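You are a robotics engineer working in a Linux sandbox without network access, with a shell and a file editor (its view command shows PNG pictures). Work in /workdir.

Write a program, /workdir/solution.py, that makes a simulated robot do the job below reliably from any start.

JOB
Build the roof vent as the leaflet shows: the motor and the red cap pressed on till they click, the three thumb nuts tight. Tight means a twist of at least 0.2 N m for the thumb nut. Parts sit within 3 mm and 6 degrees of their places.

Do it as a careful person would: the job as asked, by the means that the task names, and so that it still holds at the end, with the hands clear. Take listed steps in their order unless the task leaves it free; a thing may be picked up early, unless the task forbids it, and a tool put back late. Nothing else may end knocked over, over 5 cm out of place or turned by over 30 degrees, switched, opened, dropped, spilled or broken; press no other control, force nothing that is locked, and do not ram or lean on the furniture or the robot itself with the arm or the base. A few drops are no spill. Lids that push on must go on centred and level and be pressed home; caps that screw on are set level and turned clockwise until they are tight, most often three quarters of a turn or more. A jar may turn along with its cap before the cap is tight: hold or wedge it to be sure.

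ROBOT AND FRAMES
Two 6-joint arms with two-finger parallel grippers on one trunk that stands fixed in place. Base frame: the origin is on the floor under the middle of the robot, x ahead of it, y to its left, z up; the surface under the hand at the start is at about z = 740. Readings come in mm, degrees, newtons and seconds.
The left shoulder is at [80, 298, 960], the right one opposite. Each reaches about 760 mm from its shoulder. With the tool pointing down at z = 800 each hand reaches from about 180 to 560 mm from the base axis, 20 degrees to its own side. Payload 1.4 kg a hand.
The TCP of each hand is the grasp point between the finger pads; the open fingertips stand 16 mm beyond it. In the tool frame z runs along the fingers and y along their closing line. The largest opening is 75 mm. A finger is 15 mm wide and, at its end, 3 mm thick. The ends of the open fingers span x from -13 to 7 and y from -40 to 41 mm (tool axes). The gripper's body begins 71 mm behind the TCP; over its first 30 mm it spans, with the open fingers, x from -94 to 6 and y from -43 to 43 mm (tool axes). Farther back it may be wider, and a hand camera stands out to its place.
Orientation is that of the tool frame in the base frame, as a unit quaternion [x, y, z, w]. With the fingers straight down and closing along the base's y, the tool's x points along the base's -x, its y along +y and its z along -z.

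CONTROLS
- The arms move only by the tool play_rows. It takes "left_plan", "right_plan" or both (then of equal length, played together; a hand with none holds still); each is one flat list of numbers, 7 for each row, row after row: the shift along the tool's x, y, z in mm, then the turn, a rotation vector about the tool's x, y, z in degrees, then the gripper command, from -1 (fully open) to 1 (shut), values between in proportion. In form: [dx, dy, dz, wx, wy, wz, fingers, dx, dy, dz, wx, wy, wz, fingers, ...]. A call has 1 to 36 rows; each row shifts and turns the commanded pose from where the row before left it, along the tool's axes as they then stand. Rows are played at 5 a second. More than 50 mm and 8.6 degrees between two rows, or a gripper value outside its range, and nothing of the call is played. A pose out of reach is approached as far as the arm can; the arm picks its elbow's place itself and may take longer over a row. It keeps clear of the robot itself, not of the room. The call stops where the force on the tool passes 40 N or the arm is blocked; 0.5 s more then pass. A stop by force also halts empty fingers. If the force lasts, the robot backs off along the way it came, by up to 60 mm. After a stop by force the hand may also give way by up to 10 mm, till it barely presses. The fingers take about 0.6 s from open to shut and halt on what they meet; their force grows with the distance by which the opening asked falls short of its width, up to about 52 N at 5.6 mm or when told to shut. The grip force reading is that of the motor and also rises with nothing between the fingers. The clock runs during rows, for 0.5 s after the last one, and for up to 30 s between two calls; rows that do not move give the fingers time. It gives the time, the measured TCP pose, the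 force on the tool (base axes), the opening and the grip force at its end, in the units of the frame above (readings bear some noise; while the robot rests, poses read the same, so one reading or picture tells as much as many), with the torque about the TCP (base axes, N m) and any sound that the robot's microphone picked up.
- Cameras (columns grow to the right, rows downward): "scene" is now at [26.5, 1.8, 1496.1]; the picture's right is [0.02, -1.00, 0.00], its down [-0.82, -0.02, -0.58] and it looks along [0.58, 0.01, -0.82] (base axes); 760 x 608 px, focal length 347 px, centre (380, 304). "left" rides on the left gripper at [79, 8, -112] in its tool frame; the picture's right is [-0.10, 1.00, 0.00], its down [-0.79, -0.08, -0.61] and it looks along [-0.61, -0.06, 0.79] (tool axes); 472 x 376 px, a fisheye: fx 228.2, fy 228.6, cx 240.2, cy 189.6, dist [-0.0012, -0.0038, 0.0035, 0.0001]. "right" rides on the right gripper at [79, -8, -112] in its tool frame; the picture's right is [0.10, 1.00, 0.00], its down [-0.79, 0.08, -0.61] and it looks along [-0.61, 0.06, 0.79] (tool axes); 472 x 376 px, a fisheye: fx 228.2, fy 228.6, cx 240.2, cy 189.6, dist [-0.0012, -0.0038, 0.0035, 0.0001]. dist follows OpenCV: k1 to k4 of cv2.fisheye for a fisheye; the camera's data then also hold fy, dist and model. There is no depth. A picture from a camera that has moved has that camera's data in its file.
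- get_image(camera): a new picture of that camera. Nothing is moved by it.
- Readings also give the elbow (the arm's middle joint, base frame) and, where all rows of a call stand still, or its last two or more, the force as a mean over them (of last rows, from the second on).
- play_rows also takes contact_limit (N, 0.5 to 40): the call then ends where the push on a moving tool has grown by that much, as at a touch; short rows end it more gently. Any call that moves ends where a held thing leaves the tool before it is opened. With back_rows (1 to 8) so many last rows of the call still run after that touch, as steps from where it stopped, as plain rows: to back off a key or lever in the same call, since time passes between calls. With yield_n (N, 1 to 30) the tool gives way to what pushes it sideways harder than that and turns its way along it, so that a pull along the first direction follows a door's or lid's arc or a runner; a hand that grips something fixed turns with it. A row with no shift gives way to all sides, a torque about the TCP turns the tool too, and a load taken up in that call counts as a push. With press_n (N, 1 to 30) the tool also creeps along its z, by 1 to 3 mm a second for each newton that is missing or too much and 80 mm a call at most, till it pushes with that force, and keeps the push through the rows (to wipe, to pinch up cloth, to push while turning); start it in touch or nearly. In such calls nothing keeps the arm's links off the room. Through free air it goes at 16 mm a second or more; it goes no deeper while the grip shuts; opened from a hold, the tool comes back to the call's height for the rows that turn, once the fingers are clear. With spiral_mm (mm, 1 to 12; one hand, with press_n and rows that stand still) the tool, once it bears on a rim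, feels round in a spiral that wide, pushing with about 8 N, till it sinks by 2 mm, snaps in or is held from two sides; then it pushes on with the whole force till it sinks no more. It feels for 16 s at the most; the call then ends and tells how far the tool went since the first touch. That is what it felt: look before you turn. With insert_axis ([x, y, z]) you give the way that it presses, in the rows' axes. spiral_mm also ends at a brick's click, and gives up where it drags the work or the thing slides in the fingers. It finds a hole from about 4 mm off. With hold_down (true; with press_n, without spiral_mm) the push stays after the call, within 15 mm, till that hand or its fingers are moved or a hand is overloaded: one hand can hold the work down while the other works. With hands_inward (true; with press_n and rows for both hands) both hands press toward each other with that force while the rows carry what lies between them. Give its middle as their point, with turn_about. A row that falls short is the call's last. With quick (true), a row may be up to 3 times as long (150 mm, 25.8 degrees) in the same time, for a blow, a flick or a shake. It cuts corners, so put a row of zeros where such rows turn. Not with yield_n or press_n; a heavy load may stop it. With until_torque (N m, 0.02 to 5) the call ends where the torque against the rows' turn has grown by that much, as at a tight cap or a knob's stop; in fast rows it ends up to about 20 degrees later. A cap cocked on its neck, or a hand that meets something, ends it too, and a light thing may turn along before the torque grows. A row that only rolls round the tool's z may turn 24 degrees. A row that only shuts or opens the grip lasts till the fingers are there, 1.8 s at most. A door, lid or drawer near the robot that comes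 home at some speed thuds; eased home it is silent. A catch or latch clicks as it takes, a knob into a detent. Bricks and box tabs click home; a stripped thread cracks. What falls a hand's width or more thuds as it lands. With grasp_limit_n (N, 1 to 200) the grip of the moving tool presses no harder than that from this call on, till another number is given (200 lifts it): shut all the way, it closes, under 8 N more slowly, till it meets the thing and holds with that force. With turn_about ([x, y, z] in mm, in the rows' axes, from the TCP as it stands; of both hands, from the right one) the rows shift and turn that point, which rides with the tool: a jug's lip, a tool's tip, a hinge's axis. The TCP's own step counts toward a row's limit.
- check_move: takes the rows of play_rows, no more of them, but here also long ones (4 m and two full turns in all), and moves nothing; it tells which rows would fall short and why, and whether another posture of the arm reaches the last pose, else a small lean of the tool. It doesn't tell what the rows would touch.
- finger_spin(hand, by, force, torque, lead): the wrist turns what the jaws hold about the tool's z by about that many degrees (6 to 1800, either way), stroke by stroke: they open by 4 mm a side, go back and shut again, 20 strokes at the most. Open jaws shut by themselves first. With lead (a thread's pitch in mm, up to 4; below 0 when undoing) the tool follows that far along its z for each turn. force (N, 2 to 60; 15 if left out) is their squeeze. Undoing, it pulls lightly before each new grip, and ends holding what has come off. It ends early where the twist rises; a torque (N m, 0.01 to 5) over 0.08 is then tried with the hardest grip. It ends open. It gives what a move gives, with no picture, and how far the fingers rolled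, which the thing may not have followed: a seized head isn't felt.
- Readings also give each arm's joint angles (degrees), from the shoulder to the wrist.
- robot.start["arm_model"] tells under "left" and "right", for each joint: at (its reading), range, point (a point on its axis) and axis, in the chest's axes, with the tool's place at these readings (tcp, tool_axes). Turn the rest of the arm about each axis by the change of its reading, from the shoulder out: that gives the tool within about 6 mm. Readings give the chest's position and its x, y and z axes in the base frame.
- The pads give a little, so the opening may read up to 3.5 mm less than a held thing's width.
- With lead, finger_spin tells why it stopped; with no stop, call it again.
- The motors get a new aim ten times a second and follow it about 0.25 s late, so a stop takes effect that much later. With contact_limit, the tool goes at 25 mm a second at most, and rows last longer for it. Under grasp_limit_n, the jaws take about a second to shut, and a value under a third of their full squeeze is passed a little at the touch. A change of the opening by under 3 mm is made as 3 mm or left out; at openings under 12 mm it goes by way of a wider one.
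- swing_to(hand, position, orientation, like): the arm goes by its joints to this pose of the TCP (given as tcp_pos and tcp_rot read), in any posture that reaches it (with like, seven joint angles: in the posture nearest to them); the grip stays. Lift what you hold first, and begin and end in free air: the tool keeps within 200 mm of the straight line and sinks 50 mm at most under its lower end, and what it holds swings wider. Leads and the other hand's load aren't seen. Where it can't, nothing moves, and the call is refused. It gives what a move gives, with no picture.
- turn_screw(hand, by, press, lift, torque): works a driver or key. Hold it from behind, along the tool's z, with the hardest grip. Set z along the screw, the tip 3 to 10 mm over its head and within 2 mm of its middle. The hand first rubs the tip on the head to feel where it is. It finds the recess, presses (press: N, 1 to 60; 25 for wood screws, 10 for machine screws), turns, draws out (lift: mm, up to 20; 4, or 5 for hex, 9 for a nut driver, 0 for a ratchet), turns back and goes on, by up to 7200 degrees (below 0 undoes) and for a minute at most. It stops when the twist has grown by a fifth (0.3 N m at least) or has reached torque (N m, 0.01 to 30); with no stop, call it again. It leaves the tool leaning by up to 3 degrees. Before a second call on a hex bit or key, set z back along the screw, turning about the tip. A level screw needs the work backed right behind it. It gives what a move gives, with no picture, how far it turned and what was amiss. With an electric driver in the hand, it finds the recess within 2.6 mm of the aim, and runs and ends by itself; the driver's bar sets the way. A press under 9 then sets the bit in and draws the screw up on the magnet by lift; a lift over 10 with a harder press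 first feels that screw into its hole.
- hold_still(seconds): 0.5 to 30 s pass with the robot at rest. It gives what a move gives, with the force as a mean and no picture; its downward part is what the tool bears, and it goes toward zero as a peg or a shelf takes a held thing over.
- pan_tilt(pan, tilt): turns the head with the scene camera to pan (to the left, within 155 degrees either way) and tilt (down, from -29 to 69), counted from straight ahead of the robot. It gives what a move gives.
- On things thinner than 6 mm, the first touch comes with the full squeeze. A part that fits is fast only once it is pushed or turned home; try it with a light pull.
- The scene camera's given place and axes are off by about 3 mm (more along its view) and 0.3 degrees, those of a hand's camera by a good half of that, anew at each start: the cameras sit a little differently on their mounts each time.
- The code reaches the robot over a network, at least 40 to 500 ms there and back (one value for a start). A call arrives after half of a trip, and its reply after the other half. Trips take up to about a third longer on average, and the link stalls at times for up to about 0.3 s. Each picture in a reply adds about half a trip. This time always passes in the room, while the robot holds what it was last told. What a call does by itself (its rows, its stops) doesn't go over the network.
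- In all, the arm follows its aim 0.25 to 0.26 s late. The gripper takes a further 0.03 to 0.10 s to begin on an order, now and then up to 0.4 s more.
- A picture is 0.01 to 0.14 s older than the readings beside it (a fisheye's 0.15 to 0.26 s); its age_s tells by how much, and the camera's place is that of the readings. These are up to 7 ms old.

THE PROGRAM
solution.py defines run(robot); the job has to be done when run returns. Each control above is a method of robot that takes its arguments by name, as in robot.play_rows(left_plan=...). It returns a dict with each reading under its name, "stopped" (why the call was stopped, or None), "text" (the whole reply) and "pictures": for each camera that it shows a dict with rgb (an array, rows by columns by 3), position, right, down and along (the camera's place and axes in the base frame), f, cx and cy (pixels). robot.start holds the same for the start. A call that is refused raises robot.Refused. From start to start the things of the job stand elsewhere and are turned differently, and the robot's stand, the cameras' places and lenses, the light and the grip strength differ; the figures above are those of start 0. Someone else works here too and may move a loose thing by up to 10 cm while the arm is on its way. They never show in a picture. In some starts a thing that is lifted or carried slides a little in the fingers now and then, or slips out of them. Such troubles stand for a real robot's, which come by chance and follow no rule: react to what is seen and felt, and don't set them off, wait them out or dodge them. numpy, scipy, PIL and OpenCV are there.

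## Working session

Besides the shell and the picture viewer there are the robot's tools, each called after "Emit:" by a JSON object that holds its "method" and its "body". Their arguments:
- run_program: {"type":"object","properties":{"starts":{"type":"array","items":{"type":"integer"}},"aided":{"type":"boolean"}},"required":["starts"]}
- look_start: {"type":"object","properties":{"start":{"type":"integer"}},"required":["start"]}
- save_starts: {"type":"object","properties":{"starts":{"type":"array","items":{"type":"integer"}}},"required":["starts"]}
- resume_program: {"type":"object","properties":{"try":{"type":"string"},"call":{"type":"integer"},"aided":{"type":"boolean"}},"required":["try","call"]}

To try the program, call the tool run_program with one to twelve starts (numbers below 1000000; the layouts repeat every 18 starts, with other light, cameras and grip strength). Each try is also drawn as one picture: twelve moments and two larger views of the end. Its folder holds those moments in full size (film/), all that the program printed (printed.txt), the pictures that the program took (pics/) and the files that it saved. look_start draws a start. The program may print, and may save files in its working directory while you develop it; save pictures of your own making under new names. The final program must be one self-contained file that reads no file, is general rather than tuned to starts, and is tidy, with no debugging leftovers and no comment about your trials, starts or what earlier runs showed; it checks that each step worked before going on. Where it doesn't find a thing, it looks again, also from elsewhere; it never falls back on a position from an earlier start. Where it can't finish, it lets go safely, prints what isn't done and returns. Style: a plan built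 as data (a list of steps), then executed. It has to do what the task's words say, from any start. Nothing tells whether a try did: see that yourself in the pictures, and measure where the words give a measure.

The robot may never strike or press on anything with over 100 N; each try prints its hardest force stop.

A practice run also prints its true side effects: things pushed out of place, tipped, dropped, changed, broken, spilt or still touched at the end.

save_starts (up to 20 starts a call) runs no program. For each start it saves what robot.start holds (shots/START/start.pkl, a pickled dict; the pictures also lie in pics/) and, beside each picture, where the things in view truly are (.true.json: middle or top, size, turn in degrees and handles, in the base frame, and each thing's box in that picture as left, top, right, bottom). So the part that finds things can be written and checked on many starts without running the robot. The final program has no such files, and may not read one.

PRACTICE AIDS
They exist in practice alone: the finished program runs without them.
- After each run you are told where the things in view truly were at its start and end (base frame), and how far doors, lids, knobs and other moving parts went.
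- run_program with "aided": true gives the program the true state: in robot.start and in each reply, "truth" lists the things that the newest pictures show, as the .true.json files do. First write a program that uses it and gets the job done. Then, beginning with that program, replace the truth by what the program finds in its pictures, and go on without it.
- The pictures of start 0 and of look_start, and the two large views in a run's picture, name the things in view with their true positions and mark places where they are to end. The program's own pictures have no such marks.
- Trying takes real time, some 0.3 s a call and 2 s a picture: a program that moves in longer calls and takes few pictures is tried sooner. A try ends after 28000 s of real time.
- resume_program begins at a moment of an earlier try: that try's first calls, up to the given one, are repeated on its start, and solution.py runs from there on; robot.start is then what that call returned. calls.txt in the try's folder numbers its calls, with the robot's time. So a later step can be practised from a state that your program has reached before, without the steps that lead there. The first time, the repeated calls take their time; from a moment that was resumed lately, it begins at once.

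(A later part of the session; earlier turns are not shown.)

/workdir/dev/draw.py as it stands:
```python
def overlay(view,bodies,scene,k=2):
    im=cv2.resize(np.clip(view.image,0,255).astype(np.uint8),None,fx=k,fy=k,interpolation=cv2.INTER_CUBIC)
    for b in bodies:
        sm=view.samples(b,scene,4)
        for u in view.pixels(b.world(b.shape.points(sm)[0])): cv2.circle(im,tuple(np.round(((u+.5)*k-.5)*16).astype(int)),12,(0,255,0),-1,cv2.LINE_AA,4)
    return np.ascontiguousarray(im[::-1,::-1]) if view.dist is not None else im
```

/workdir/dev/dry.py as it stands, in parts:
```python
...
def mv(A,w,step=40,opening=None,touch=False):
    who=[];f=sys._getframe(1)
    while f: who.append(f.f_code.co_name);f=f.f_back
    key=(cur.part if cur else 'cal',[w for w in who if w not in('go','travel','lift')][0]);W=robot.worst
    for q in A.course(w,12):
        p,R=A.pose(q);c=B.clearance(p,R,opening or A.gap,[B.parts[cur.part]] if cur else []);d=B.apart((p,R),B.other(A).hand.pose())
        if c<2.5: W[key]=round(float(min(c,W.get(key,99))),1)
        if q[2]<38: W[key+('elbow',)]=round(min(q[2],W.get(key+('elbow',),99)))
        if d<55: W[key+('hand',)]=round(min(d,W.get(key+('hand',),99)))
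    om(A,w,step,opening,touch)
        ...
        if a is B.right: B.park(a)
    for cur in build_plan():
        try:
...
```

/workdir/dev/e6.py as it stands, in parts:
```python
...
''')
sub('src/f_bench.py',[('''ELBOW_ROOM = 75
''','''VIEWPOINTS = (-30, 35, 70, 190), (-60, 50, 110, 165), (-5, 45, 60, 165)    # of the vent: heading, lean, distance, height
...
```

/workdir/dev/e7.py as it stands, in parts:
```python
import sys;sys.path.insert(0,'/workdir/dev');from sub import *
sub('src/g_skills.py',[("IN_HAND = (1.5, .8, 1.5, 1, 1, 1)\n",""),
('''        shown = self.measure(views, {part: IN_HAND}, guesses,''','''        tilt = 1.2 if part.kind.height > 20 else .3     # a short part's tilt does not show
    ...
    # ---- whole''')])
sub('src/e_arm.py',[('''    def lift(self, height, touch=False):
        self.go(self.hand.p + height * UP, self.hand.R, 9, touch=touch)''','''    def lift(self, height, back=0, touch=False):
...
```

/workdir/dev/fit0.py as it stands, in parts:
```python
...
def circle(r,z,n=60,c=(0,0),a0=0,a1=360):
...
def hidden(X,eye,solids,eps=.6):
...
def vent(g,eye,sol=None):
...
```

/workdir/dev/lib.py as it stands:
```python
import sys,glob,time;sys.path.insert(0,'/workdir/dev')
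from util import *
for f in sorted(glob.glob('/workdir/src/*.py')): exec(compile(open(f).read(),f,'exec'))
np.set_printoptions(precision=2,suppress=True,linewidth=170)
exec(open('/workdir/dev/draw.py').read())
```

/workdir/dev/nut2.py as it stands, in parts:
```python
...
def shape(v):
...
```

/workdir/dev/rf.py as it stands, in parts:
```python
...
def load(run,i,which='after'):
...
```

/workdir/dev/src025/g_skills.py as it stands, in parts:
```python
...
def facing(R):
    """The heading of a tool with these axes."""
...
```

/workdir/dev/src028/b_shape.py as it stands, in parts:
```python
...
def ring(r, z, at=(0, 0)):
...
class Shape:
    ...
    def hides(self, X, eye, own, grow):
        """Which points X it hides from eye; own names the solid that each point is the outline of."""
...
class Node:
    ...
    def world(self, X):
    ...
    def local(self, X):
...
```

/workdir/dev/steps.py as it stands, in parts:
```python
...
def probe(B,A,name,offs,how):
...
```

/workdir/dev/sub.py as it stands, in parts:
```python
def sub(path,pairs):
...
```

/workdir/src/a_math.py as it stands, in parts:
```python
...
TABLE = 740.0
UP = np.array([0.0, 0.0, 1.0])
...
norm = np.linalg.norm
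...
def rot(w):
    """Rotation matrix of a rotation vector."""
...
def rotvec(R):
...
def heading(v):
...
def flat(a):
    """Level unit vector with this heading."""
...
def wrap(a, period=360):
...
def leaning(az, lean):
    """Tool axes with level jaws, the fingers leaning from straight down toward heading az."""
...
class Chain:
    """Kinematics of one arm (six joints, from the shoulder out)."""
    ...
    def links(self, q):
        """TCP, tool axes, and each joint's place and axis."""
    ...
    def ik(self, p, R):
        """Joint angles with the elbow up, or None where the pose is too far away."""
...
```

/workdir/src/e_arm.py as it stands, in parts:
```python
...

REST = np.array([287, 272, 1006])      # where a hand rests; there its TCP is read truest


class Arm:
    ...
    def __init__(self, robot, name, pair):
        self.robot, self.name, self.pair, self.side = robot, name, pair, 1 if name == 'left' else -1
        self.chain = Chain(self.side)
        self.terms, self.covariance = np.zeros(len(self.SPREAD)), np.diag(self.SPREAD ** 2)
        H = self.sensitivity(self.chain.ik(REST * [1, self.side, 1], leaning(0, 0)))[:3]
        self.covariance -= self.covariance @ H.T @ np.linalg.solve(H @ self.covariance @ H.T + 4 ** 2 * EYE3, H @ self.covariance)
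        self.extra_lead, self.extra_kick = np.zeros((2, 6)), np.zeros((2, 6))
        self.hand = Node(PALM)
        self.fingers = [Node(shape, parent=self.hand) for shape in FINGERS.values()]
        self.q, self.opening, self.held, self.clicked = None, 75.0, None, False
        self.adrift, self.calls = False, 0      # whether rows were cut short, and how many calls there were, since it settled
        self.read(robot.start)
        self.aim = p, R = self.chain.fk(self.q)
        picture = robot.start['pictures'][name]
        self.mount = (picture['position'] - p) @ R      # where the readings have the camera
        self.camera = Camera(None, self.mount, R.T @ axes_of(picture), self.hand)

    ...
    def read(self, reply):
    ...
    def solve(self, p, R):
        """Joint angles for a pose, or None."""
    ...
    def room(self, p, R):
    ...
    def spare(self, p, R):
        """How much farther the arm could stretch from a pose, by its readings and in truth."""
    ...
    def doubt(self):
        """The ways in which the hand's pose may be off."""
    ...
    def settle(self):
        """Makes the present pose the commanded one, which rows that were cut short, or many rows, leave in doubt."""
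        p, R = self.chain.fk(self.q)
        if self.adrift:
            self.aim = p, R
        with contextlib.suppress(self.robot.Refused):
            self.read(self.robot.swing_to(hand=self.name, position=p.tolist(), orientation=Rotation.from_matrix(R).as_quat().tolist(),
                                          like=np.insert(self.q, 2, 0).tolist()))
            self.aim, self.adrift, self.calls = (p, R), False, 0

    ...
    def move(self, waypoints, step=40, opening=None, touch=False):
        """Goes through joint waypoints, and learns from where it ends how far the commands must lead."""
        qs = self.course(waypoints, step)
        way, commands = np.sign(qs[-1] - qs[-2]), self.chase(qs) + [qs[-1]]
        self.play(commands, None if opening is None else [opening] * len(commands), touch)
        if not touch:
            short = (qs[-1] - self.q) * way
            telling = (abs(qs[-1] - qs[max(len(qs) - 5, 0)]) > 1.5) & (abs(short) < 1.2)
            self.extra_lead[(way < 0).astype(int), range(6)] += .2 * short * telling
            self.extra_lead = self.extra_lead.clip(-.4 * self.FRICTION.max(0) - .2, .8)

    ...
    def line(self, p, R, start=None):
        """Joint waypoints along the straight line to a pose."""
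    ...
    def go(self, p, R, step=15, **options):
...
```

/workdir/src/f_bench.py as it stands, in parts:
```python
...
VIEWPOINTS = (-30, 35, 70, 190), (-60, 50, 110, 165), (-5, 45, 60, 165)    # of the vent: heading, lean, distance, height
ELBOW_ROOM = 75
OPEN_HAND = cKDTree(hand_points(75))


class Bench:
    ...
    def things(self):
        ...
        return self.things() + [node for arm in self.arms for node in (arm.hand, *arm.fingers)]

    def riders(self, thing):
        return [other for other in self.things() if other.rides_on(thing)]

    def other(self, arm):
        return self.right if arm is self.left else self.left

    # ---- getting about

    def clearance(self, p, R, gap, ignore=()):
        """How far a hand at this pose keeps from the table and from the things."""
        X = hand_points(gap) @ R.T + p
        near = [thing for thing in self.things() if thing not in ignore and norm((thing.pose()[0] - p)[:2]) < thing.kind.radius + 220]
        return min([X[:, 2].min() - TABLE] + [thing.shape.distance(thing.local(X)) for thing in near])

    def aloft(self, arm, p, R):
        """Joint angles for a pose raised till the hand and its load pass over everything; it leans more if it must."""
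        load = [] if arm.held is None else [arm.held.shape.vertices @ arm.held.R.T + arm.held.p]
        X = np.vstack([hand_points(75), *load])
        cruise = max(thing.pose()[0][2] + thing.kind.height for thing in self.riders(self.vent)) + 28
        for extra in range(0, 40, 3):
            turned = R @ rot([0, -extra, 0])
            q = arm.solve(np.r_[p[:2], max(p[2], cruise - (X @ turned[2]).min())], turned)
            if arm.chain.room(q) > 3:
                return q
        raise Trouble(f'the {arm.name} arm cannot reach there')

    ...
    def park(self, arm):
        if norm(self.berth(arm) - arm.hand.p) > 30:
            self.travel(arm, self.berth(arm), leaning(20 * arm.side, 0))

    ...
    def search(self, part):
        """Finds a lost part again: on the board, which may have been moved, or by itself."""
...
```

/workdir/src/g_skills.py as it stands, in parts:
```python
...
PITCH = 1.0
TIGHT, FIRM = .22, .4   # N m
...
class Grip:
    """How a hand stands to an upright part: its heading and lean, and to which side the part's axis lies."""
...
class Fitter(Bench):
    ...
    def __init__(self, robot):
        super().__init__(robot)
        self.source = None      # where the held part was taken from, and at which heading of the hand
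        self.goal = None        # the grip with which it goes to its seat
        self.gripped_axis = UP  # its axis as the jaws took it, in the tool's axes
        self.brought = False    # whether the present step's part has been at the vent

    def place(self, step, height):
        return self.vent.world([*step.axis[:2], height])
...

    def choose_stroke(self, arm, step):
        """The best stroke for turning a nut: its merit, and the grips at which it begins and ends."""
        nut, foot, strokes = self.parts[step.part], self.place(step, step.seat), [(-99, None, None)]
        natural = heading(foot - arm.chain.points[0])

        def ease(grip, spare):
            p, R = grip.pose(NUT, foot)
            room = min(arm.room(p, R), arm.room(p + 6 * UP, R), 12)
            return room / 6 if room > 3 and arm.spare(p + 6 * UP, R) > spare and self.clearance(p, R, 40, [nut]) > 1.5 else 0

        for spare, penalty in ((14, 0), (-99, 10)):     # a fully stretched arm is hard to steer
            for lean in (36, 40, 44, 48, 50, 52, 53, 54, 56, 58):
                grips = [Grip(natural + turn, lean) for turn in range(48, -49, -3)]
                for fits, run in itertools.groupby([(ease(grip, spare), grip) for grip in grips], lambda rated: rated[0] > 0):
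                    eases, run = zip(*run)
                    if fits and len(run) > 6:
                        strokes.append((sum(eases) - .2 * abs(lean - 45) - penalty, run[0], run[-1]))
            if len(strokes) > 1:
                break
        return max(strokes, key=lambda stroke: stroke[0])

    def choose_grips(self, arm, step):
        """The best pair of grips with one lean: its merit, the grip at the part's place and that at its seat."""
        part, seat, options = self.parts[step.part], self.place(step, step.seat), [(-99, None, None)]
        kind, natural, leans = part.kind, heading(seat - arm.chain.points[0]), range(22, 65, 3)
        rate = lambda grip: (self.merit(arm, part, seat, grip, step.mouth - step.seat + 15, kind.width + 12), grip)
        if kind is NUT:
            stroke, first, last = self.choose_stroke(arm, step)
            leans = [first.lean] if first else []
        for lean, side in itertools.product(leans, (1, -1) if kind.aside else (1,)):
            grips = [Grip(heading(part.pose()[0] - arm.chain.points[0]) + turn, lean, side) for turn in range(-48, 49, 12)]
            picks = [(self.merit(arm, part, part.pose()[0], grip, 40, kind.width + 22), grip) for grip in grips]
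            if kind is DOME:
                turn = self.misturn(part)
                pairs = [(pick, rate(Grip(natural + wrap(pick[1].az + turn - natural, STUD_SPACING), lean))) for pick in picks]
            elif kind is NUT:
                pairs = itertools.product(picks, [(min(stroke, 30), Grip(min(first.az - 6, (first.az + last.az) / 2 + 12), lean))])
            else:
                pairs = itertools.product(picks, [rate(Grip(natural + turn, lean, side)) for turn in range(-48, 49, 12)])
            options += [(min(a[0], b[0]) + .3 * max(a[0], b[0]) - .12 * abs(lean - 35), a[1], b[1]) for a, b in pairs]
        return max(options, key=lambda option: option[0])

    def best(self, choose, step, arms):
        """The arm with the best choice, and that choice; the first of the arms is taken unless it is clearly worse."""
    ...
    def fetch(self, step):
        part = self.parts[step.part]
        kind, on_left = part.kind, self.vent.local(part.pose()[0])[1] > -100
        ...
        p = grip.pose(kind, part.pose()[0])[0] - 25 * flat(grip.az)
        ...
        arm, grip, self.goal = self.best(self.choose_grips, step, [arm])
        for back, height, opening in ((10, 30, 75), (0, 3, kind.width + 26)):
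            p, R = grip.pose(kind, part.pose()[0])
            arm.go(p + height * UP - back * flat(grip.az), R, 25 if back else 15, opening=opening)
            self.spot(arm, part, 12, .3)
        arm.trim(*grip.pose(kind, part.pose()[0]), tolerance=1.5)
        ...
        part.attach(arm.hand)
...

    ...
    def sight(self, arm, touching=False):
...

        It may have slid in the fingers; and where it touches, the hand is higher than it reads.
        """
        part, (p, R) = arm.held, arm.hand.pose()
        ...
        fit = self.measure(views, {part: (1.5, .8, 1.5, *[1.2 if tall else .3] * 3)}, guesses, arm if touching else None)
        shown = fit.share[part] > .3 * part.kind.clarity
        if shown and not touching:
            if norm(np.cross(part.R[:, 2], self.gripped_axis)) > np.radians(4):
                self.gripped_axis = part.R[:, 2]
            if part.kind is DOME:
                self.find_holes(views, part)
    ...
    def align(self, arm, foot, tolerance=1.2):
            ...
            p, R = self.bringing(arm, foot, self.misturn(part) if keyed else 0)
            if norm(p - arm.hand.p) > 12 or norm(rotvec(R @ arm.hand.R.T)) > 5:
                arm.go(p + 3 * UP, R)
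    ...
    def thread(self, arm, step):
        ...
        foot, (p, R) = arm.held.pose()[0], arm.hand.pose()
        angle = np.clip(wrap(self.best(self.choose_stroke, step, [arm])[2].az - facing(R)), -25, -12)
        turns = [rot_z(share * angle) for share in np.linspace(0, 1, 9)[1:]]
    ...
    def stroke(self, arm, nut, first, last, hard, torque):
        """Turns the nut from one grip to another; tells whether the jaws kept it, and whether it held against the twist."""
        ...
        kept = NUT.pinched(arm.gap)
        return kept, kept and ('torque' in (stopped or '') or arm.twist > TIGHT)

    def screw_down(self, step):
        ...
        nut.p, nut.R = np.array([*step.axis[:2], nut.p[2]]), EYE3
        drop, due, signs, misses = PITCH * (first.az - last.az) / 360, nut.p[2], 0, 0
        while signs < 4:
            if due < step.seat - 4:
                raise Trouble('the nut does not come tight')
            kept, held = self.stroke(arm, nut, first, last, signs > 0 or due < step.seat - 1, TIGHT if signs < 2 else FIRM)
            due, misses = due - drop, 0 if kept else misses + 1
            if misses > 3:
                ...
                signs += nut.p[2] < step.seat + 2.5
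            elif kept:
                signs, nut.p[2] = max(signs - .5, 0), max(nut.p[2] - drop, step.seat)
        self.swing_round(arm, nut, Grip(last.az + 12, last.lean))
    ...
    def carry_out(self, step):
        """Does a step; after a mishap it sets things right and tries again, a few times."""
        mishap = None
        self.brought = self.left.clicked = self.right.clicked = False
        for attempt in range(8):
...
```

```bash
cd /workdir; cat > dev/eq.py <<'E'
import pickle,sys,glob,numpy as np
exec(open('/workdir/src/a_math.py').read())
np.set_printoptions(precision=1,suppress=True,linewidth=170)
run,name,a,b=sys.argv[1],sys.argv[2],int(sys.argv[3]),int(sys.argv[4])
L=pickle.load(open(f'/workdir/runs/{run}/calls.pkl','rb'));ch=Chain(1 if name=='left' else -1)
S=pickle.load(open(f'/workdir/runs/{run}/snap_motor.pkl','rb'));aim=S['arms'][name!='left']['aim']
for n,c,k,r in L:
    if n<=S['n'] or name+'_tcp_pos' not in r: continue
    q=np.delete(r[name+'_joint angles'],2);P=np.array(r[name+'_tcp_pos']);Q=Rotation.from_quat(r[name+'_tcp_rot']).as_matrix()
    if c=='swing_to' and k['hand']==name: aim=np.array(k['position']),Rotation.from_quat(k['orientation']).as_matrix();tag='SWING'
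    elif c=='play_rows' and name+'_plan' in k:
        p,R=aim
        for row in np.reshape(k[name+'_plan'],(-1,7)): p=p+R@row[:3];R=R@rot(row[3:6])
        d=norm(p-aim[0]);aim=p,R;tag=f'{d:.0f}mm'
        if d<25: continue
    else: continue
    if a<=n<=b: print(n,tag,P,'elbow',q[2],'err',P-aim[0],rotvec(Q@aim[1].T),'F',np.round(r[name+'_contact_force']),r['stopped'] or '')
E
python dev/eq.py 029_start150 left 0 300 | cut -c1-140; python - <<'E'
import pickle,collections
O=pickle.load(open('/workdir/runs/030_start139/probe.pkl','rb'))
import re
print(collections.Counter(re.sub(r'[\d.]+','#',o[4])[:230] for o in O).most_common(6))
E
```

```text
18 310mm [518.5 328.6 889. ] elbow 91.8 err [7.3 0.3 3. ] [-0.1 -1.5 -0.4] F [ 1. -1. -1.] 
20 98mm [528.9 329.  787.5] elbow 116.5 err [-2.4 -0.7 -2.5] [-0.1  0.2 -0.1] F [0. 0. 0.] 
22 29mm [543.6 330.6 765.1] elbow 113.5 err [0.6 0.7 1.4] [ 0.1 -0.2 -0.2] F [-0.  0. -0.] 
27 33mm [544.  329.8 785.5] elbow 112.6 err [-6.1 -0.2 -7. ] [-0.1  1.9 -0. ] F [ 1. -0. -1.] 
28 326mm [592.3  13.9 832. ] elbow 62.8 err [ -4.6   2.9 -10.3] [ 1.   1.7 -0.5] F [-3.  2. -2.] 
32 35mm [594.7  11.2 797.5] elbow 63.6 err [ -4.1   4.4 -10.3] [1.  1.6 0.1] F [ 0.  1. -2.] 
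33 SWING [594.2  11.3 797.5] elbow 63.8 err [-0.5  0.1  0. ] [0.  0.1 0. ] F [ 0. -0. -1.] 
44 40mm [591.2   8.6 784.6] elbow 63.2 err [12.5 -7.5 20.4] [-1.8 -3.3  0.2] F [-2.  1.  0.] 
47 27mm [593.1   8.3 775.8] elbow 62.9 err [-3.6  1.5 -6.7] [ 0.6  1.  -0.2] F [-3.  2. -1.] 
51 36mm [583.9  13.1 807.9] elbow 65.2 err [-1.9  1.4 -2. ] [0.4 0.5 0.1] F [ 2. -1.  0.] 
54 219mm [639.3 211.7 887. ] elbow 39.0 err [ 5.  -0.1  2.6] [-0.3 -1.2 -0. ] F [ 3. -1.  0.] 
56 SWING [639.3 211.5 886.6] elbow 38.7 err [ 0.  -0.2 -0.4] [-0.  0.  0.] F [ 2. -1.  1.] 
57 115mm [651.3 210.7 763.4] elbow 73.6 err [ -9.3   0.1 -10.6] [ 0.2  1.5 -0.1] F [-3. -0. -1.] 
59 31mm [664.9 209.1 742.2] elbow 66.7 err [-4.9 -0.8 -2.1] [ 0.1  1.3 -0.1] F [-4. -0.  1.] 
62 546mm [ 240.6  433.8 1002.3] elbow 95.4 err [-2.8 -0.8 -3.5] [ 0.7 -1.8  0.5] F [-1. -1. -1.] 
66 470mm [647.1 219.  896.1] elbow 48.6 err [ 8.1  5.8 13.3] [ 0.4 -3.   0.8] F [2. 0. 1.] 
68 112mm [660.8 216.8 776.9] elbow 67.9 err [5.3 5.8 4.9] [ 0.4 -1.4  0.7] F [ 0. -1.  0.] 
70 29mm [665.6 216.  747.7] elbow 62.5 err [-1.9  5.2  2.5] [0.7 0.4 0.5] F [-3. -0.  1.] 
78 SWING [667.9 211.8 743.2] elbow 63.0 err [-0.3 -0.8 -0.1] [-0.1  0.1 -0.1] F [ 0.  0. -0.] 
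82 25mm [665.  211.9 767. ] elbow 62.6 err [-1.1  0.8  0.2] [0.  0.2 0.1] F [1. 0. 0.] 
83 232mm [588.7  12.5 853.5] elbow 58.2 err [-1.3  0.4 -5.1] [ 0.5  0.4 -0.1] F [ 0.  0. -1.] 
93 42mm [589.1  11.8 830.9] elbow 58.7 err [16.4 -8.1 29.2] [-2.4 -4.7 -0. ] F [0. 0. 1.] 
99 SWING [589.6  10.3 806.6] elbow 62.3 err [ 0.3 -0.1  0. ] [0.  0.  0.1] F [ 1. -0.  0.] 
100 36mm [581.8  16.3 837.4] elbow 62.9 err [-1.8  0.7 -4.4] [0.4 0.8 0.1] F [-1. -0. -0.] 
103 341mm [463.5 329.9 888.1] elbow 108.7 err [7.1 1.  3.4] [-0.  -1.5  0.1] F [ 0.  1. -1.] 
105 112mm [466.6 330.5 767.6] elbow 136.6 err [-5.5 -0.8 -6.1] [-0.1  1.  -0.2] F [-1.  1. -2.] 
107 31mm [486.7 332.5 745.8] elbow 132.3 err [1.7 0.6 0.8] [-0.1 -0.3 -0.1] F [ 2.  0. -1.] 
111 25mm [484.4 331.5 766.2] elbow 132.3 err [ 0.4 -0.4  1.4] [-0.  -0.1 -0.1] F [ 0. -0.  1.] 
112 348mm [591.1  11.9 843.9] elbow 72.5 err [-0.8  0.5 -2.7] [ 0.3  0.4 -0.3] F [-0.  1. -1.] 
122 43mm [588.3  10.2 819.7] elbow 74.1 err [17.7 -9.3 31.6] [-2.4 -5.  -0. ] F [1. 0. 1.] 
125 34mm [590.9  10.5 818.2] elbow 73.9 err [ 0.9 -0.5  3.4] [-0.1 -0.3 -0. ] F [-2.  0.  1.] 
128 SWING [590.2   9.6 817.2] elbow 74.5 err [0.1 0.3 0. ] [0. 0. 0.] F [ 0.  0. -0.] 
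129 36mm [583.9  13.5 853.1] elbow 75.1 err [0.4 0.1 0.6] [0.1 0.1 0. ] F [ 0. -1.  0.] 
132 413mm [665.3 417.4 879.5] elbow 46.0 err [0.7 0.2 0.7] [ 0.3 -0.6 -0.2] F [-4. -1. -1.] 
134 138mm [671.1 314.5 786.9] elbow 64.9 err [-0.4  2.4 -3.1] [-0.1  0.3  0.1] F [-2. -0. -1.] 
136 31mm [679.3 307.6 762.1] elbow 61.9 err [0.4 0.5 2.2] [ 0.1 -0.1  0.1] F [-2. -0.  1.] 
143 364mm [542.4 -25.2 837.4] elbow 73.9 err [-3.6  1.3 -3.9] [ 0.7  0.3 -0.4] F [ 0.  0. -0.] 
151 42mm [542.2 -24.7 816.3] elbow 74.2 err [ 15.7 -11.   32.8] [-3.1 -4.5 -0.5] F [-2.  1.  4.] 
154 34mm [544.7 -26.2 816.2] elbow 73.6 err [ 1.9 -1.4  5.3] [-0.3 -0.6 -0.2] F [-3.  2.  2.] 
157 SWING [544.4 -26.4 816.2] elbow 73.7 err [-0.3 -0.4 -0. ] [-0.   0.  -0.1] F [-0.  1.  1.] 
158 36mm [538.  -19.2 849.1] elbow 74.1 err [-2.3  0.5 -2.5] [ 0.2  0.4 -0. ] F [-0. -0. -1.] 
161 564mm [ 239.3  433.3 1003.6] elbow 95.7 err [-2.8  0.3 -2.5] [ 1.1 -2.3  1.2] F [-2. -1. -2.] 
172 453mm [565.7 131.1 926.3] elbow 68.9 err [1.4 5.6 2.7] [ 0.8 -1.8  0.3] F [-1. -0. -1.] 
189 126mm [516.3 238.4 885.5] elbow 91.8 err [0.9 3.8 2. ] [ 0.6 -1.4  0.3] F [ 1. -0.  0.] 
191 82mm [533.6 235.6 802.6] elbow 109.3 err [ 1.6  1.5 -0.3] [ 0.2 -1.2  0. ] F [ 2.  0. -0.] 
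193 29mm [548.4 233.8 779.8] elbow 106.5 err [6.3 0.8 4.3] [ 0.  -1.8  0.1] F [ 1. -0. -0.] 
202 SWING [544.1 232.8 773.5] elbow 106.4 err [-0.3 -0.5 -0.1] [-0. -0. -0.] F [-1. -0. -0.] 
205 25mm [543.6 232.4 800.9] elbow 105.4 err [ 3.2 -0.1  4. ] [-0.1 -0.9 -0.1] F [ 1. -1.  0.] 
207 190mm [553.6  73.3 898. ] elbow 60.2 err [ 0.7 -0.4 -3.3] [0.1 0.3 0.1] F [ 1. -1. -0.] 
217 30mm [551.7  73.1 871.6] elbow 60.5 err [10.1 -6.6 17.7] [-1.7 -3.4 -0.4] F [-1. -0.  1.] 
220 27mm [551.   72.7 844.3] elbow 65.5 err [ 0.3  0.1 14.8] [-0.1 -0.5  0.1] F [-2.  0.  4.] 
222 36mm [550.7  79.  883.3] elbow 62.8 err [ 1.5 -0.6  3.3] [-0.5 -0.4 -0.1] F [ 2. -0.  2.] 
225 204mm [517.3 280.3 884.5] elbow 91.3 err [ 0.4 -0.4  0. ] [-0.1 -0.  -0.1] F [ 2. -1.  0.] 
227 88mm [535.6 280.4 797.8] elbow 118.6 err [-0.9  0.2 -0.8] [ 0.1  0.3 -0.2] F [-1. -0.  0.] 
229 SWING [535.6 280.  798. ] elbow 118.6 err [ 0.  -0.4  0.2] [-0.1 -0.1 -0. ] F [-0.  0. -0.] 
230 29mm [547.8 279.1 771.5] elbow 116.1 err [ 1.1 -1.1  0.6] [ 0.1 -0.2 -0.2] F [-0. -1.  1.] 
235 25mm [549.  279.6 794.9] elbow 115.4 err [2.1 0.6 3.1] [ 0.1 -0.4  0.1] F [0. 0. 0.] 
237 350mm [559.  -57.4 892.9] elbow 64.3 err [ 0.4 -1.2  0.7] [-0.2  0.2 -0.1] F [-2.  0.  0.] 
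247 41mm [556.  -55.6 864.3] elbow 67.1 err [13.4 -9.8 29.1] [-2.9 -4.1 -0.2] F [ 2. -1.  2.] 
252 SWING [554.7 -59.6 819.8] elbow 71.4 err [-0.7 -0.6  0.1] [-0.   0.1 -0.1] F [-0.  0.  0.] 
253 36mm [548.1 -53.8 852.3] elbow 71.9 err [-1.1  0.3 -2.7] [ 0.3  0.5 -0.1] F [ 0. -0.  1.] 
266 596mm [ 242.2  433.9 1004.1] elbow 95.1 err [ 0.5  0.  -1.9] [ 1.  -2.1  0.6] F [ 0. -0. -0.] 
268 421mm [544.2 156.4 911.6] elbow 64.7 err [5.3 4.2 3.7] [ 0.4 -2.2  0.6] F [0. 0. 1.] 
288 420mm [ 243.   434.5 1002.1] elbow 95.0 err [ 0.6  1.  -3.2] [ 0.7 -1.8  0.6] F [0. 0. 2.] 
[('every row is in reach', 339), ("left hand would fall short: row # (row #: the arm would meet the robot's body; short by # mm and # degrees; no clear posture reaches the last pose from here; it does with the tool turned by [-#, #, -#] degrees about the base axes)", 20), ("left hand would fall short: row # (row #: the arm would meet the robot's body; short by # mm and # degrees; no clear posture reaches the last pose from here; it does with the tool turned by [-#, #, #] degrees about the base axes)", 17), ("left hand would fall short: row # (row #: the arm would meet the robot's body; short by # mm and # degrees; no clear posture reaches the last pose from here)", 9), ("left hand would fall short: row # (row #: the arm would meet the robot's body; short by # mm and # degrees; another posture of the arm reaches the last pose)", 6), ("left hand would fall short: row # (row #: the arm would meet the robot's body; short by # mm and # degrees; no clear posture reaches the last pose from here; it does with the tool turned by [#, #, #] degrees about the base axes)", 5)]
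```

```bash
cd /workdir; cat > /tmp/body.py <<'E'
exec(open('/workdir/dev/lib.py').read())
import re
O=pickle.load(open('/workdir/runs/030_start139/probe.pkl','rb'));ch=Chain(1)
O=[o for o in O if 'body' in o[4] or 'every' in o[4]]
bad=np.array(['body' in o[4] for o in O]);print(len(O),bad.sum())
F={}
for o in O:
    p,R,P,A=ch.links(o[3])
    for k,X in dict(j3=P[3],j4=P[4],j5=P[5],cam=p+R@[90,0,-130],back=p+R@[-44,0,-220],mid=p+R@[0,0,-190],wr=p+R@[-44,0,-166]).items(): F.setdefault(k,[]).append(X)
for k,X in F.items():
    X=np.array(X);best=[]
    for hy in (0,100,150,200,250,300):
      for x0 in (-100,-50,0,50):
        d=np.hypot(X[:,0]-x0,np.maximum(X[:,1]-hy,0))
        best+=[(int(((d<t)!=bad).sum()),hy,x0,t) for t in range(100,400,5)]
    print(k,sorted(best)[:2])
X=np.array(F['j4']);print(X[bad].max(0));
for x,o in sorted(zip(X.tolist(),O),key=lambda a:-a[0][0]):
    if 'body' in o[4] and x[0]>150: print(np.round(x),o[0].round(),round(o[1]),round(o[2]),re.search('short by \S+',o[4])[0])
E
python /tmp/body.py | head -40
```

```text
400 61
j3 [(41, 0, 0, 250), (42, 0, 0, 255)]
j4 [(41, 250, -100, 345), (41, 300, -100, 340)]
j5 [(39, 300, -100, 320), (39, 300, -50, 270)]
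cam [(36, 300, -100, 245), (36, 300, -50, 195)]
back [(43, 0, 0, 225), (43, 100, -100, 305)]
mid [(39, 300, -100, 250), (39, 300, -100, 280)]
wr [(42, 0, 0, 250), (42, 250, -100, 315)]
[ 304.75  467.21 1085.27]
[305. 226. 954.] [309. 245. 770.] 11 28 short by 13.0
[270. 138. 983.] [301. 140. 800.] -17 35 short by 18.0
[270.   2. 964.] [302.  63. 800.] 28 36 short by 19.0
[269. 217. 984.] [295. 224. 800.] -5 35 short by 17.0
[268. 363. 949.] [261. 328. 770.] -38 27 short by 32.0
[264.  78. 956.] [263.  85. 770.] -39 25 short by 29.0
[261.  -2. 929.] [270.  67. 770.] 49 31 short by 36.0
[260. 194. 954.] [278. 168. 770.] -41 36 short by 41.0
[258. 264. 955.] [276. 265. 770.] -5 32 short by 39.0
[255.  24. 973.] [314.  45. 800.] -5 42 short by 36.0
[252.  64. 930.] [303. 128. 770.] 24 44 short by 56.0
[248. 415. 984.] [259. 397. 800.] 1 29 short by 11.0
[246.  76. 957.] [286. 150. 800.] 33 42 short by 30.0
[ 244.  274. 1085.] [257. 262. 900.] -20 32 short by 15.0
[243. 197. 986.] [241. 186. 800.] -44 29 short by 9.0
[240.  57. 986.] [249.  59. 800.] -41 28 short by 10.0
[240.  34. 948.] [249.  70. 770.] 6 25 short by 35.0
[236. 239. 981.] [269. 213. 800.] -30 40 short by 27.0
[235.  83. 961.] [232. 145. 800.] 56 28 short by 7.0
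[235.  45. 877.] [300. 164. 770.] 46 61 short by 72.0
[232. 296. 984.] [248. 277. 800.] -22 33 short by 17.0
[232. 113. 951.] [263.  80. 770.] -47 41 short by 59.0
[230.  83. 908.] [267. 182. 770.] 48 47 short by 58.0
[228. 206. 969.] [297. 236. 800.] 10 49 short by 38.0
[227. 424. 894.] [239. 304. 770.] -66 53 short by 68.0
[227. 143. 982.] [239. 108. 800.] -58 38 short by 27.0
[224. 175. 982.] [254. 191. 800.] -5 35 short by 20.0
[217.  85. 970.] [267. 126. 800.] 8 40 short by 31.0
[216. 131. 972.] [256. 176. 800.] 15 38 short by 26.0
[214. 106. 972.] [249. 150. 800.] 14 36 short by 23.0
[213. 380. 977.] [244. 341. 800.] -20 38 short by 27.0/tmp/body.py:19: SyntaxWarning: invalid escape sequence '\S'
  if 'body' in o[4] and x[0]>150: print(np.round(x),o[0].round(),round(o[1]),round(o[2]),re.search('short by \S+',o[4])[0])
```

```bash
cd /workdir; cat > /tmp/body.py <<'E'
exec(open('/workdir/dev/lib.py').read())
import re
O=pickle.load(open('/workdir/runs/030_start139/probe.pkl','rb'));ch=Chain(1)
O=[o for o in O if 'body' in o[4] or 'every' in o[4]]
bad=np.array(['body' in o[4] for o in O]);Q=np.array([o[3] for o in O])
print(sorted((int(((Q[:,2]+a*Q[:,1]+b*Q[:,3]>t)!=bad).sum()),a,b,t) for a in (-.4,-.2,0,.2,.4) for b in (-.3,-.15,0,.15,.3) for t in range(120,200))[:4])
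print('bad q2',np.sort(Q[bad,2]).round()[:20]);print('good q2',np.sort(Q[~bad,2]).round()[-20:])
for i in np.argsort(np.where(bad,Q[:,2],999))[:6]: print(Q[i].round(),O[i][0].round(),round(O[i][1]),round(O[i][2]))
print(ch.ik(np.array([316,213,800.]),leaning(20,53)))
E
python /tmp/body.py
```

```text
[(44, 0.2, 0.3, 160), (46, 0.2, 0.3, 161), (47, 0.2, 0.3, 158), (48, 0.2, 0.3, 159)]
bad q2 [117. 118. 119. 121. 129. 129. 130. 131. 132. 135. 135. 135. 137. 140. 140. 141. 141. 142. 144. 144.]
good q2 [162. 163. 164. 164. 164. 164. 164. 164. 164. 164. 165. 165. 166. 167. 168. 169. 170. 171. 171. 171.]
[ 69.  30. 117.  42. 138. 102.] [261.  45. 800.] 29 49
[ 56.  31. 118.  40. 120. 108.] [270.  67. 770.] 49 31
[ 69.  37. 119.  38. 146. 107.] [272.  64. 770.] 31 57
[ 55.  24. 121.  30. 126.  81.] [302.  63. 800.] 28 36
[ 67.  30. 129.  34. 139. 107.] [250.  99. 770.] 34 50
[ 56.  34. 129.  35. 149. 112.] [300. 164. 770.] 46 61
[ 38.32   5.69 162.1  -22.66 132.82  44.28]
```

```bash
cd /workdir; cat > /tmp/body.py <<'E'
exec(open('/workdir/dev/lib.py').read())
import re
O=pickle.load(open('/workdir/runs/030_start139/probe.pkl','rb'));ch=Chain(1)
O=[o for o in O if 'body' in o[4] or 'every' in o[4]]
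bad=np.array(['body' in o[4] for o in O])
im=np.full((560,1500,3),255,np.uint8)
for o,b in zip(O,bad):
    p,R,P,A=ch.links(o[3])
    for k,X in enumerate((p+R@[90,0,-130],p,p+R@[-44,0,-166])):
        col=(0,0,255) if b else (0,160,0) if o[0][2]<850 else (255,160,0)
        cv2.circle(im,(int(X[0])+500*k,int(520-X[1])),3,col,-1 if o[0][2]<850 else 1)
for k in range(3):
    for x in range(0,500,100): cv2.line(im,(500*k+x,0),(500*k+x,560),(200,200,200))
for y in range(0,500,100): cv2.line(im,(0,520-y),(1500,520-y),(200,200,200))
cv2.imwrite('/workdir/v/a.png',im)
E
python /tmp/body.py
```

```text
(no output)
```

View /workdir/v/a.png

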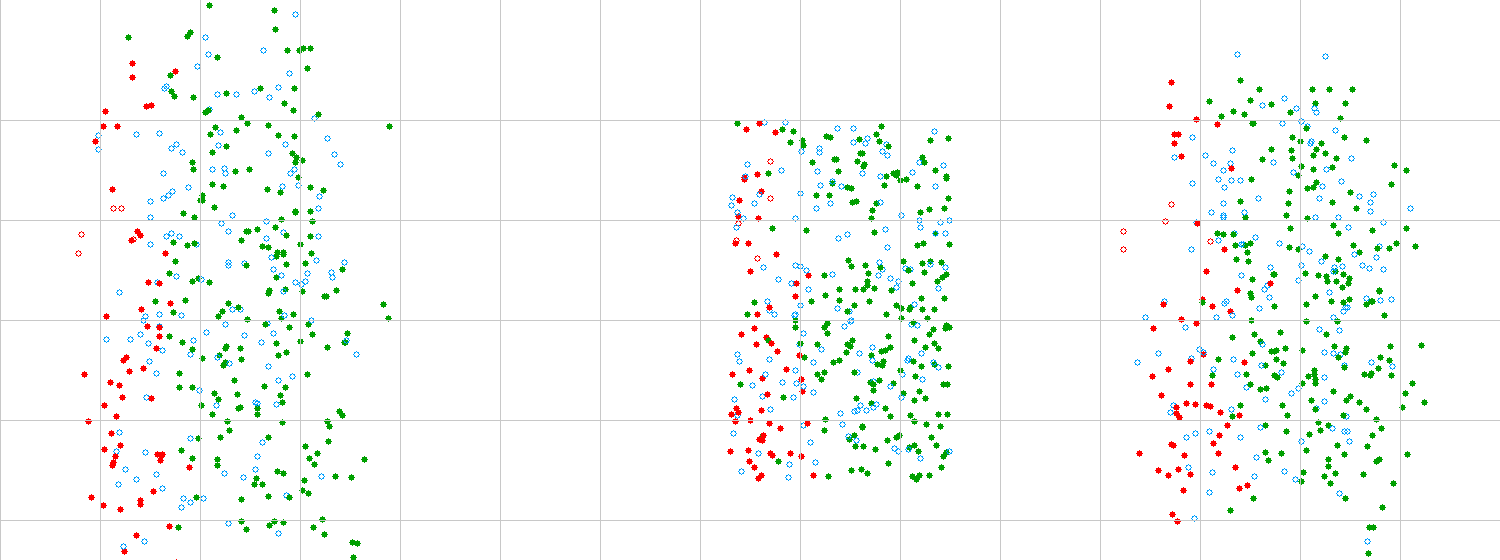

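```bash
cd /workdir; grep -nE "def (ring|hides|distance|local|world)" -A12 src/b_shape.py | head -70
```

```text
13:def ring(r, z, at=(0, 0)):
14-    a = np.linspace(0, 2 * np.pi, int(24 + r), endpoint=False) if r > 30 else np.arange(32) * np.pi / 16
15-    return np.stack([at[0] + r * np.cos(a), at[1] + r * np.sin(a), np.full(len(a), z)], 1)
16-
17-
18-def box(xs, ys, zs):
19-    return np.array(list(itertools.product(xs, ys, zs)), float)
20-
21-
22-class Shape:
23-    """Convex solids and thin tubes, with the edges that they show."""
24-
25-    def __init__(self, gloss=np.inf):
--
105:    def hides(self, X, eye, own, grow):
106-        """Which points X it hides from eye; own names the solid that each point is the outline of."""
107-        d = eye - X
108-        hidden = np.zeros(len(X), bool)
109-        for k, (_, _, planes, middle, radius) in enumerate(self.solids):
110-            near = np.flatnonzero((norm(np.cross(middle - X, unit(d)), axis=1) < radius + 2) & (own != k) & ~hidden)
111-            if len(near):
112-                gap = X[near] @ planes[:, :3].T + planes[:, 3] - grow
113-                rate = d[near] @ planes[:, :3].T + 1e-9
114-                enter = np.where(rate < 0, -gap / rate, 0).max(1).clip(0)
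115-                hidden[near] = enter < np.where(rate > 0, -gap / rate, 1).min(1).clip(None, 1)
116-        for r, low, high in self.tubes:
117-            a, b = (d[:, :2] ** 2).sum(1), (X[:, :2] * d[:, :2]).sum(1)
--
135:    def distance(self, X):
136-        """Least distance of the points X from it, or a little less; negative inside."""
137-        best = 99.0
138-        for _, _, planes, middle, radius in self.solids:
139-            near = X[norm(X - middle, axis=1) < radius + 25]
140-            if len(near):
141-                best = min(best, (near @ planes[:, :3].T + planes[:, 3]).max(1).min())
142-        for r, low, high in self.tubes:
143-            best = min(best, np.max([abs(norm(X[:, :2], axis=1) - r) - 1.5, X[:, 2] - high, low - X[:, 2]], 0).min())
144-        return best
145-
146-
147-class Node:
--
159:    def world(self, X):
160-        p, R = self.pose()
161-        return np.asarray(X, float) @ R.T + p
162-
163:    def local(self, X):
164-        p, R = self.pose()
165-        return (X - p) @ R
166-
167-    def put(self, p, R, parent=None):
168-        """Sets its pose, given in the base frame, and its parent."""
169-        self.parent = parent
170-        self.p, self.R = (np.array(p, float), R) if parent is None else (parent.local(p), parent.pose()[1].T @ R)
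171-
172-    def attach(self, parent):
173-        self.put(*self.pose(), parent)
174-
175-    def rides_on(self, other):
```

```bash
cd /workdir; cat > /tmp/ed.py <<'E'
exec(open('/workdir/dev/sub.py').read())
sub('src/e_arm.py',[
("""        if not touch:
            short = (qs[-1] - self.q) * way
""","""        if not touch:
            short = (qs[-1] - self.q) * way
            self.adrift |= abs(qs[-1] - self.q).max() > 1.3
"""),
("# whether rows were cut short, and how many calls there were, since it settled","# whether the commanded pose is in doubt; calls since it was last set"),
('''"""Makes the present pose the commanded one, which rows that were cut short, or many rows, leave in doubt."""''',
 '''"""Makes the present pose the commanded one; stops, and rows at the limit of its reach, shift the latter."""'''),
("""        if self.adrift:
            self.aim = p, R
        with""","""        if self.adrift:
            self.aim = p, R
        with"""),
])
sub('src/f_bench.py',[
("ELBOW_ROOM = 75\n","ELBOW_ROOM = 75\nSTAND = 165, 900    # the robot's stand ends at this x and this height\n"),
('''"""How far a hand at this pose keeps from the table and from the things."""''','''"""How far a hand at this pose keeps from the table, the robot's stand and the things."""'''),
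("""        return min([X[:, 2].min() - TABLE] + [thing""","""        return min([X[:, 2].min() - TABLE, (X[:, ::2] - STAND).max(1).min()] + [thing"""),
("""        for extra in range(0, 40, 3):
            turned = R @ rot([0, -extra, 0])
            q = arm.solve(np.r_[p[:2], max(p[2], cruise - (X @ turned[2]).min())], turned)
            if arm.chain.room(q) > 3:
                return q
""","""        for spare, extra in itertools.product((SPARE, -99), range(0, 40, 3)):
            turned = R @ rot([0, -extra, 0])
            pose = np.r_[p[:2], max(p[2], cruise - (X @ turned[2]).min())], turned
            if arm.room(*pose) > 3 and arm.spare(*pose) > spare:
                return arm.solve(*pose)
"""),
("leaning(20 * arm.side, 0))","leaning(20 * arm.side, 12))"),
("""    # ---- getting about
""","""    def hidden(self, part, eye):
        \"\"\"What share of a standing part's top the other parts hide from this place.\"\"\"
        X = part.world(ring(part.kind.radius, part.kind.height))
        return np.any([other.shape.hides(other.local(X), other.local(eye), -1, 2) for other in self.parts.values()
                       if other is not part], 0).mean()

    # ---- getting about
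"""),
])
sub('src/e_arm.py',[("REST = np.array([287, 272, 1006])      # where a hand rests; there its TCP is read truest\n",
"REST = np.array([287, 272, 1006])      # where a hand rests; there its TCP is read truest\nSPARE = 14      # with less than this left to stretch, an arm is hard to steer\n")])
sub('src/g_skills.py',[
("for spare, penalty in ((14, 0), (-99, 10)):     # a fully stretched arm is hard to steer","for spare, penalty in ((SPARE, 0), (-99, 10)):"),
("""        self.brought = False    # whether the present step's part has been at the vent
""","""        self.brought = False    # whether the present step's part has been at the vent
        self.tried = []         # the headings from which it has been reached for
"""),
("""    def choose_stroke(""","""    def rate_pick(self, arm, part, grip):
        \"\"\"The merit of a grip on a standing part; a clear view counts, and so does a heading that has not failed yet.\"\"\"
        merit = self.merit(arm, part, part.pose()[0], grip, 40, part.kind.width + 22)
        if merit > -20:
            p, R = grip.pose(part.kind, part.pose()[0])
            merit -= 6 * self.hidden(part, p + R @ arm.camera.p) + 3 * sum(abs(wrap(grip.az - az)) < 15 for az in self.tried)
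        return merit

    def choose_stroke("""),
("picks = [(self.merit(arm, part, part.pose()[0], grip, 40, kind.width + 22), grip) for grip in grips]","picks = [(self.rate_pick(arm, part, grip), grip) for grip in grips]"),
("""            leans = [first.lean] if first else []
""","""            if first is None:
                return options[0]
            past_knob = lambda az: min(abs(wrap(az - heading(seat - self.vent.p))), 20)
            leans, middle = [first.lean], (first.az + last.az) / 2
            start = max(np.arange(last.az + 12, first.az - 5, 2), key=lambda az: past_knob(az) - .2 * abs(az - middle - 12))
"""),
("Grip(min(first.az - 6, (first.az + last.az) / 2 + 12), lean)","Grip(start, lean)"),
("""        for back, height, opening in ((10, 30, 75), (0, 3, kind.width + 26)):
            p, R = grip.pose(kind, part.pose()[0])
            arm.go(p + height * UP - back * flat(grip.az), R, 25 if back else 15, opening=opening)
""","""        self.tried.append(grip.az)
        for height, pace, opening in ((30, 25, 75), (3, 15, kind.width + 26)):
            p, R = grip.pose(kind, part.pose()[0])
            arm.go(p + height * UP, R, pace, opening=opening)
"""),
("""        shown = fit.share[part] > .3 * part.kind.clarity
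        if shown and not touching:
""","""        shown = fit.share[part] > .3 * part.kind.clarity
        if touching:
            return shown or fit.count[part] < 30
        if shown:
"""),
("        It may have slid in the fingers; and where it touches, the hand is higher than it reads.\n",
 "        It may have slid in the fingers. Where it touches, the hand is higher than it reads, and it may be all but hidden.\n"),
("norm(rotvec(R @ arm.hand.R.T)) > 5:","norm(rotvec(R @ arm.hand.R.T)) > 3:"),
("angle = np.clip(wrap(self.best(self.choose_stroke, step, [arm])[2].az - facing(R)), -25, -12)","angle = max(wrap(self.best(self.choose_stroke, step, [arm])[2].az - facing(R)), -25)"),
("arm.twist > TIGHT)","arm.twist > .8 * TIGHT)"),
("""        drop, due, signs, misses = PITCH * (first.az - last.az) / 360, nut.p[2], 0, 0
""","""        drop, due, signs, misses, held = PITCH * (first.az - last.az) / 360, nut.p[2], 0, 0, False
"""),
("""            kept, held = self.stroke(arm, nut, first, last, signs > 0 or due < step.seat - 1, TIGHT if signs < 2 else FIRM)
""","""            torque = FIRM if held and signs >= 2 else TIGHT
            kept, held = self.stroke(arm, nut, first, last, signs > 0 or due < step.seat - 1, torque)
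"""),
("            elif kept:\n","            elif kept and torque == TIGHT:\n"),
("""        mishap = None
        self.brought""","""        mishap, self.tried = None, []
        self.brought"""),
])
E
python /tmp/ed.py; dev/mk.sh dev/full.py; sed -i 's/^    for cur in build_plan():/    for cur in build_plan():\n        B.tried=[]/' dev/dry.py; (OMP_NUM_THREADS=1 python dev/dry.py 0 13 12 | cut -c1-700) & (OMP_NUM_THREADS=1 SH=-28,0 python dev/dry.py 1 14 9| cut -c1-700); wait
```

```text
no truth parts board
1 rows 2120 wheel fetch=0.6; sleeve 0 slide=-1.0; sleeve 0 release=-1.0; sleeve 2 slide=1.5; sleeve 2 release=-0.7; nut 0 park hand=43; nut 0 screw_down=2.2; mor:l49/4>-5(32) whl:l49/-19>-41(36) cap:l55/3>-29(31) scn:l55/-3>-53(36) sl0:l64/-4>-26(9) sl1:l43/2>-61(31) sl2:l52/-3>-37(15) doe:r46/11>19(38) sn0:r53[50,2](30) nu0:r53/52>38(33) sn1:l48[22,-73](65) nu1:l48/-11>-13(33) sn2:l54[10,-79](59) nu2:l54/-4>-23(33)
14 rows 2104 wheel fetch=0.8; sleeve 0 slide=-1.0; sleeve 0 release=-1.0; sleeve 2 slide=1.6; sleeve 2 release=-0.7; nut 0 park hand=43; nut 0 screw_down=2.2; mor:l49/-17>-5(32) whl:l46/29>-29(31) cap:l55/8>-29(31) scn:l55/7>-41(36) sl0:l64/-12>-26(9) sl1:l43/-5>-61(31) sl2:l52/0>-37(15) doe:r43/55>19(36) sn0:r53[50,2](30) nu0:r53/51>38(33) sn1:l48[22,-73](65) nu1:l48/-5>-13(33) sn2:l54[10,-79](59) nu2:l54/1>-23(33)
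9 rows 2107 wheel fetch=1.2; sleeve 0 slide=-1.0; sleeve 0 release=-1.0; sleeve 2 slide=1.5; sleeve 2 release=-0.7; nut 0 park hand=43; nut 0 screw_down=2.2; mor:l49/9>-5(32) whl:l46/11>-29(36) cap:l55/9>-29(31) scn:l46/7>-17(38) sl0:l64/0>-26(9) sl1:l43/6>-61(31) sl2:l52/1>-37(15) doe:r43/16>30(38) sn0:r53[50,2](30) nu0:r53/54>38(33) sn1:l48[22,-73](65) nu1:l48/-7>-13(33) sn2:l54[10,-79](59) nu2:l54/0>-23(33)
0 rows 2111 sleeve 0 slide=-0.9; sleeve 0 release=-1.0; sleeve 2 slide=1.5; sleeve 2 release=-0.7; nut 2 screw_down=2.4; mor:l40/6>-41(36) whl:l40/-46>-29(36) cap:l55/5>-29(31) scn:l49/9>-41(37) sl0:l61/-1>-26(13) sl1:l40/4>-61(33) sl2:l49/0>-37(16) doe:r46/19>22(38) sn0:l53[-2,-50](30) nu0:l53/-16>-20(33) sn1:l48[22,-73](65) nu1:l48/-9>-13(33) sn2:l50[10,-85](65) nu2:l50/-2>-25(33)
13 rows 2200 sleeve 2 slide=1.4; sleeve 2 release=-0.9; nut 2 screw_down=2.1; mor:l34/38>-21(36) whl:l37/0>-21(38) cap:l55/7>-21(31) scn:l55/27>-33(36) sl0:l49/-19>-18(20) sl1:l40/-11>-63(31) sl2:l37/-4>-41(16) doe:r58/47>25(34) sn0:l53[26,-63](58) nu0:l53/-52>-19(30) sn1:l48[32,-63](65) nu1:l48/-31>-3(32) sn2:l50[18,-77](65) nu2:l50/0>-17(33)
12 rows 2169 screen fetch elbow=36; screen present elbow=37; sleeve 0 slide=-0.9; sleeve 0 release=-0.9; sleeve 2 slide=1.6; sleeve 2 release=-0.7; nut 2 screw_down=2.4; mor:l40/6>-41(36) whl:l43/-44>-29(36) cap:l55/-30>-29(29) scn:l61/28>-53(13) sl0:l64/-3>-26(13) sl1:l40/2>-61(33) sl2:l49/-1>-37(16) doe:r43/50>20(36) sn0:l53[-2,-50](30) nu0:l53/-20>-20(33) sn1:l48[22,-73](65) nu1:l48/-12>-13(33) sn2:l50[10,-85](65) nu2:l50/-28>-25(32)
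```

```bash
cd /workdir; sed -e "s/if c<2.5: W\[key\]/if c<2.5 and key[0]=='wheel': print(p.round(),round(facing(R)),c,[(t.kind.name,round(t.shape.distance(t.local(hand_points(75)@R.T+p)),1)) for t in B.things()],q.round())\n        if c<2.5: W[key]/" -e "s/for cur in build_plan():/for cur in build_plan()[:2]:/" dev/dry.py > /tmp/dry2.py; SH=-28,0 python /tmp/dry2.py 1 | cut -c1-420
```

```text
no truth parts board
[571.   2. 829.] -6 0.6100774484551863 [('vent base', np.float64(0.6)), ('parts board', 99.0), ('motor', np.float64(33.1)), ('red cap', 99.0), ('sleeve', 99.0), ('sleeve', 99.0), ('sleeve', 99.0), ('thumb nut', 99.0), ('thumb nut', 99.0), ('thumb nut', 99.0), ('fan wheel', 99.0), ('fly screen', 99.0), ('dome', 99.0)] [ 33.  56.  67.  19. 110.  19.]
1 rows 425 wheel fetch=0.6; mor:l49/4>-5(32) whl:l49/-19>-41(36)
```

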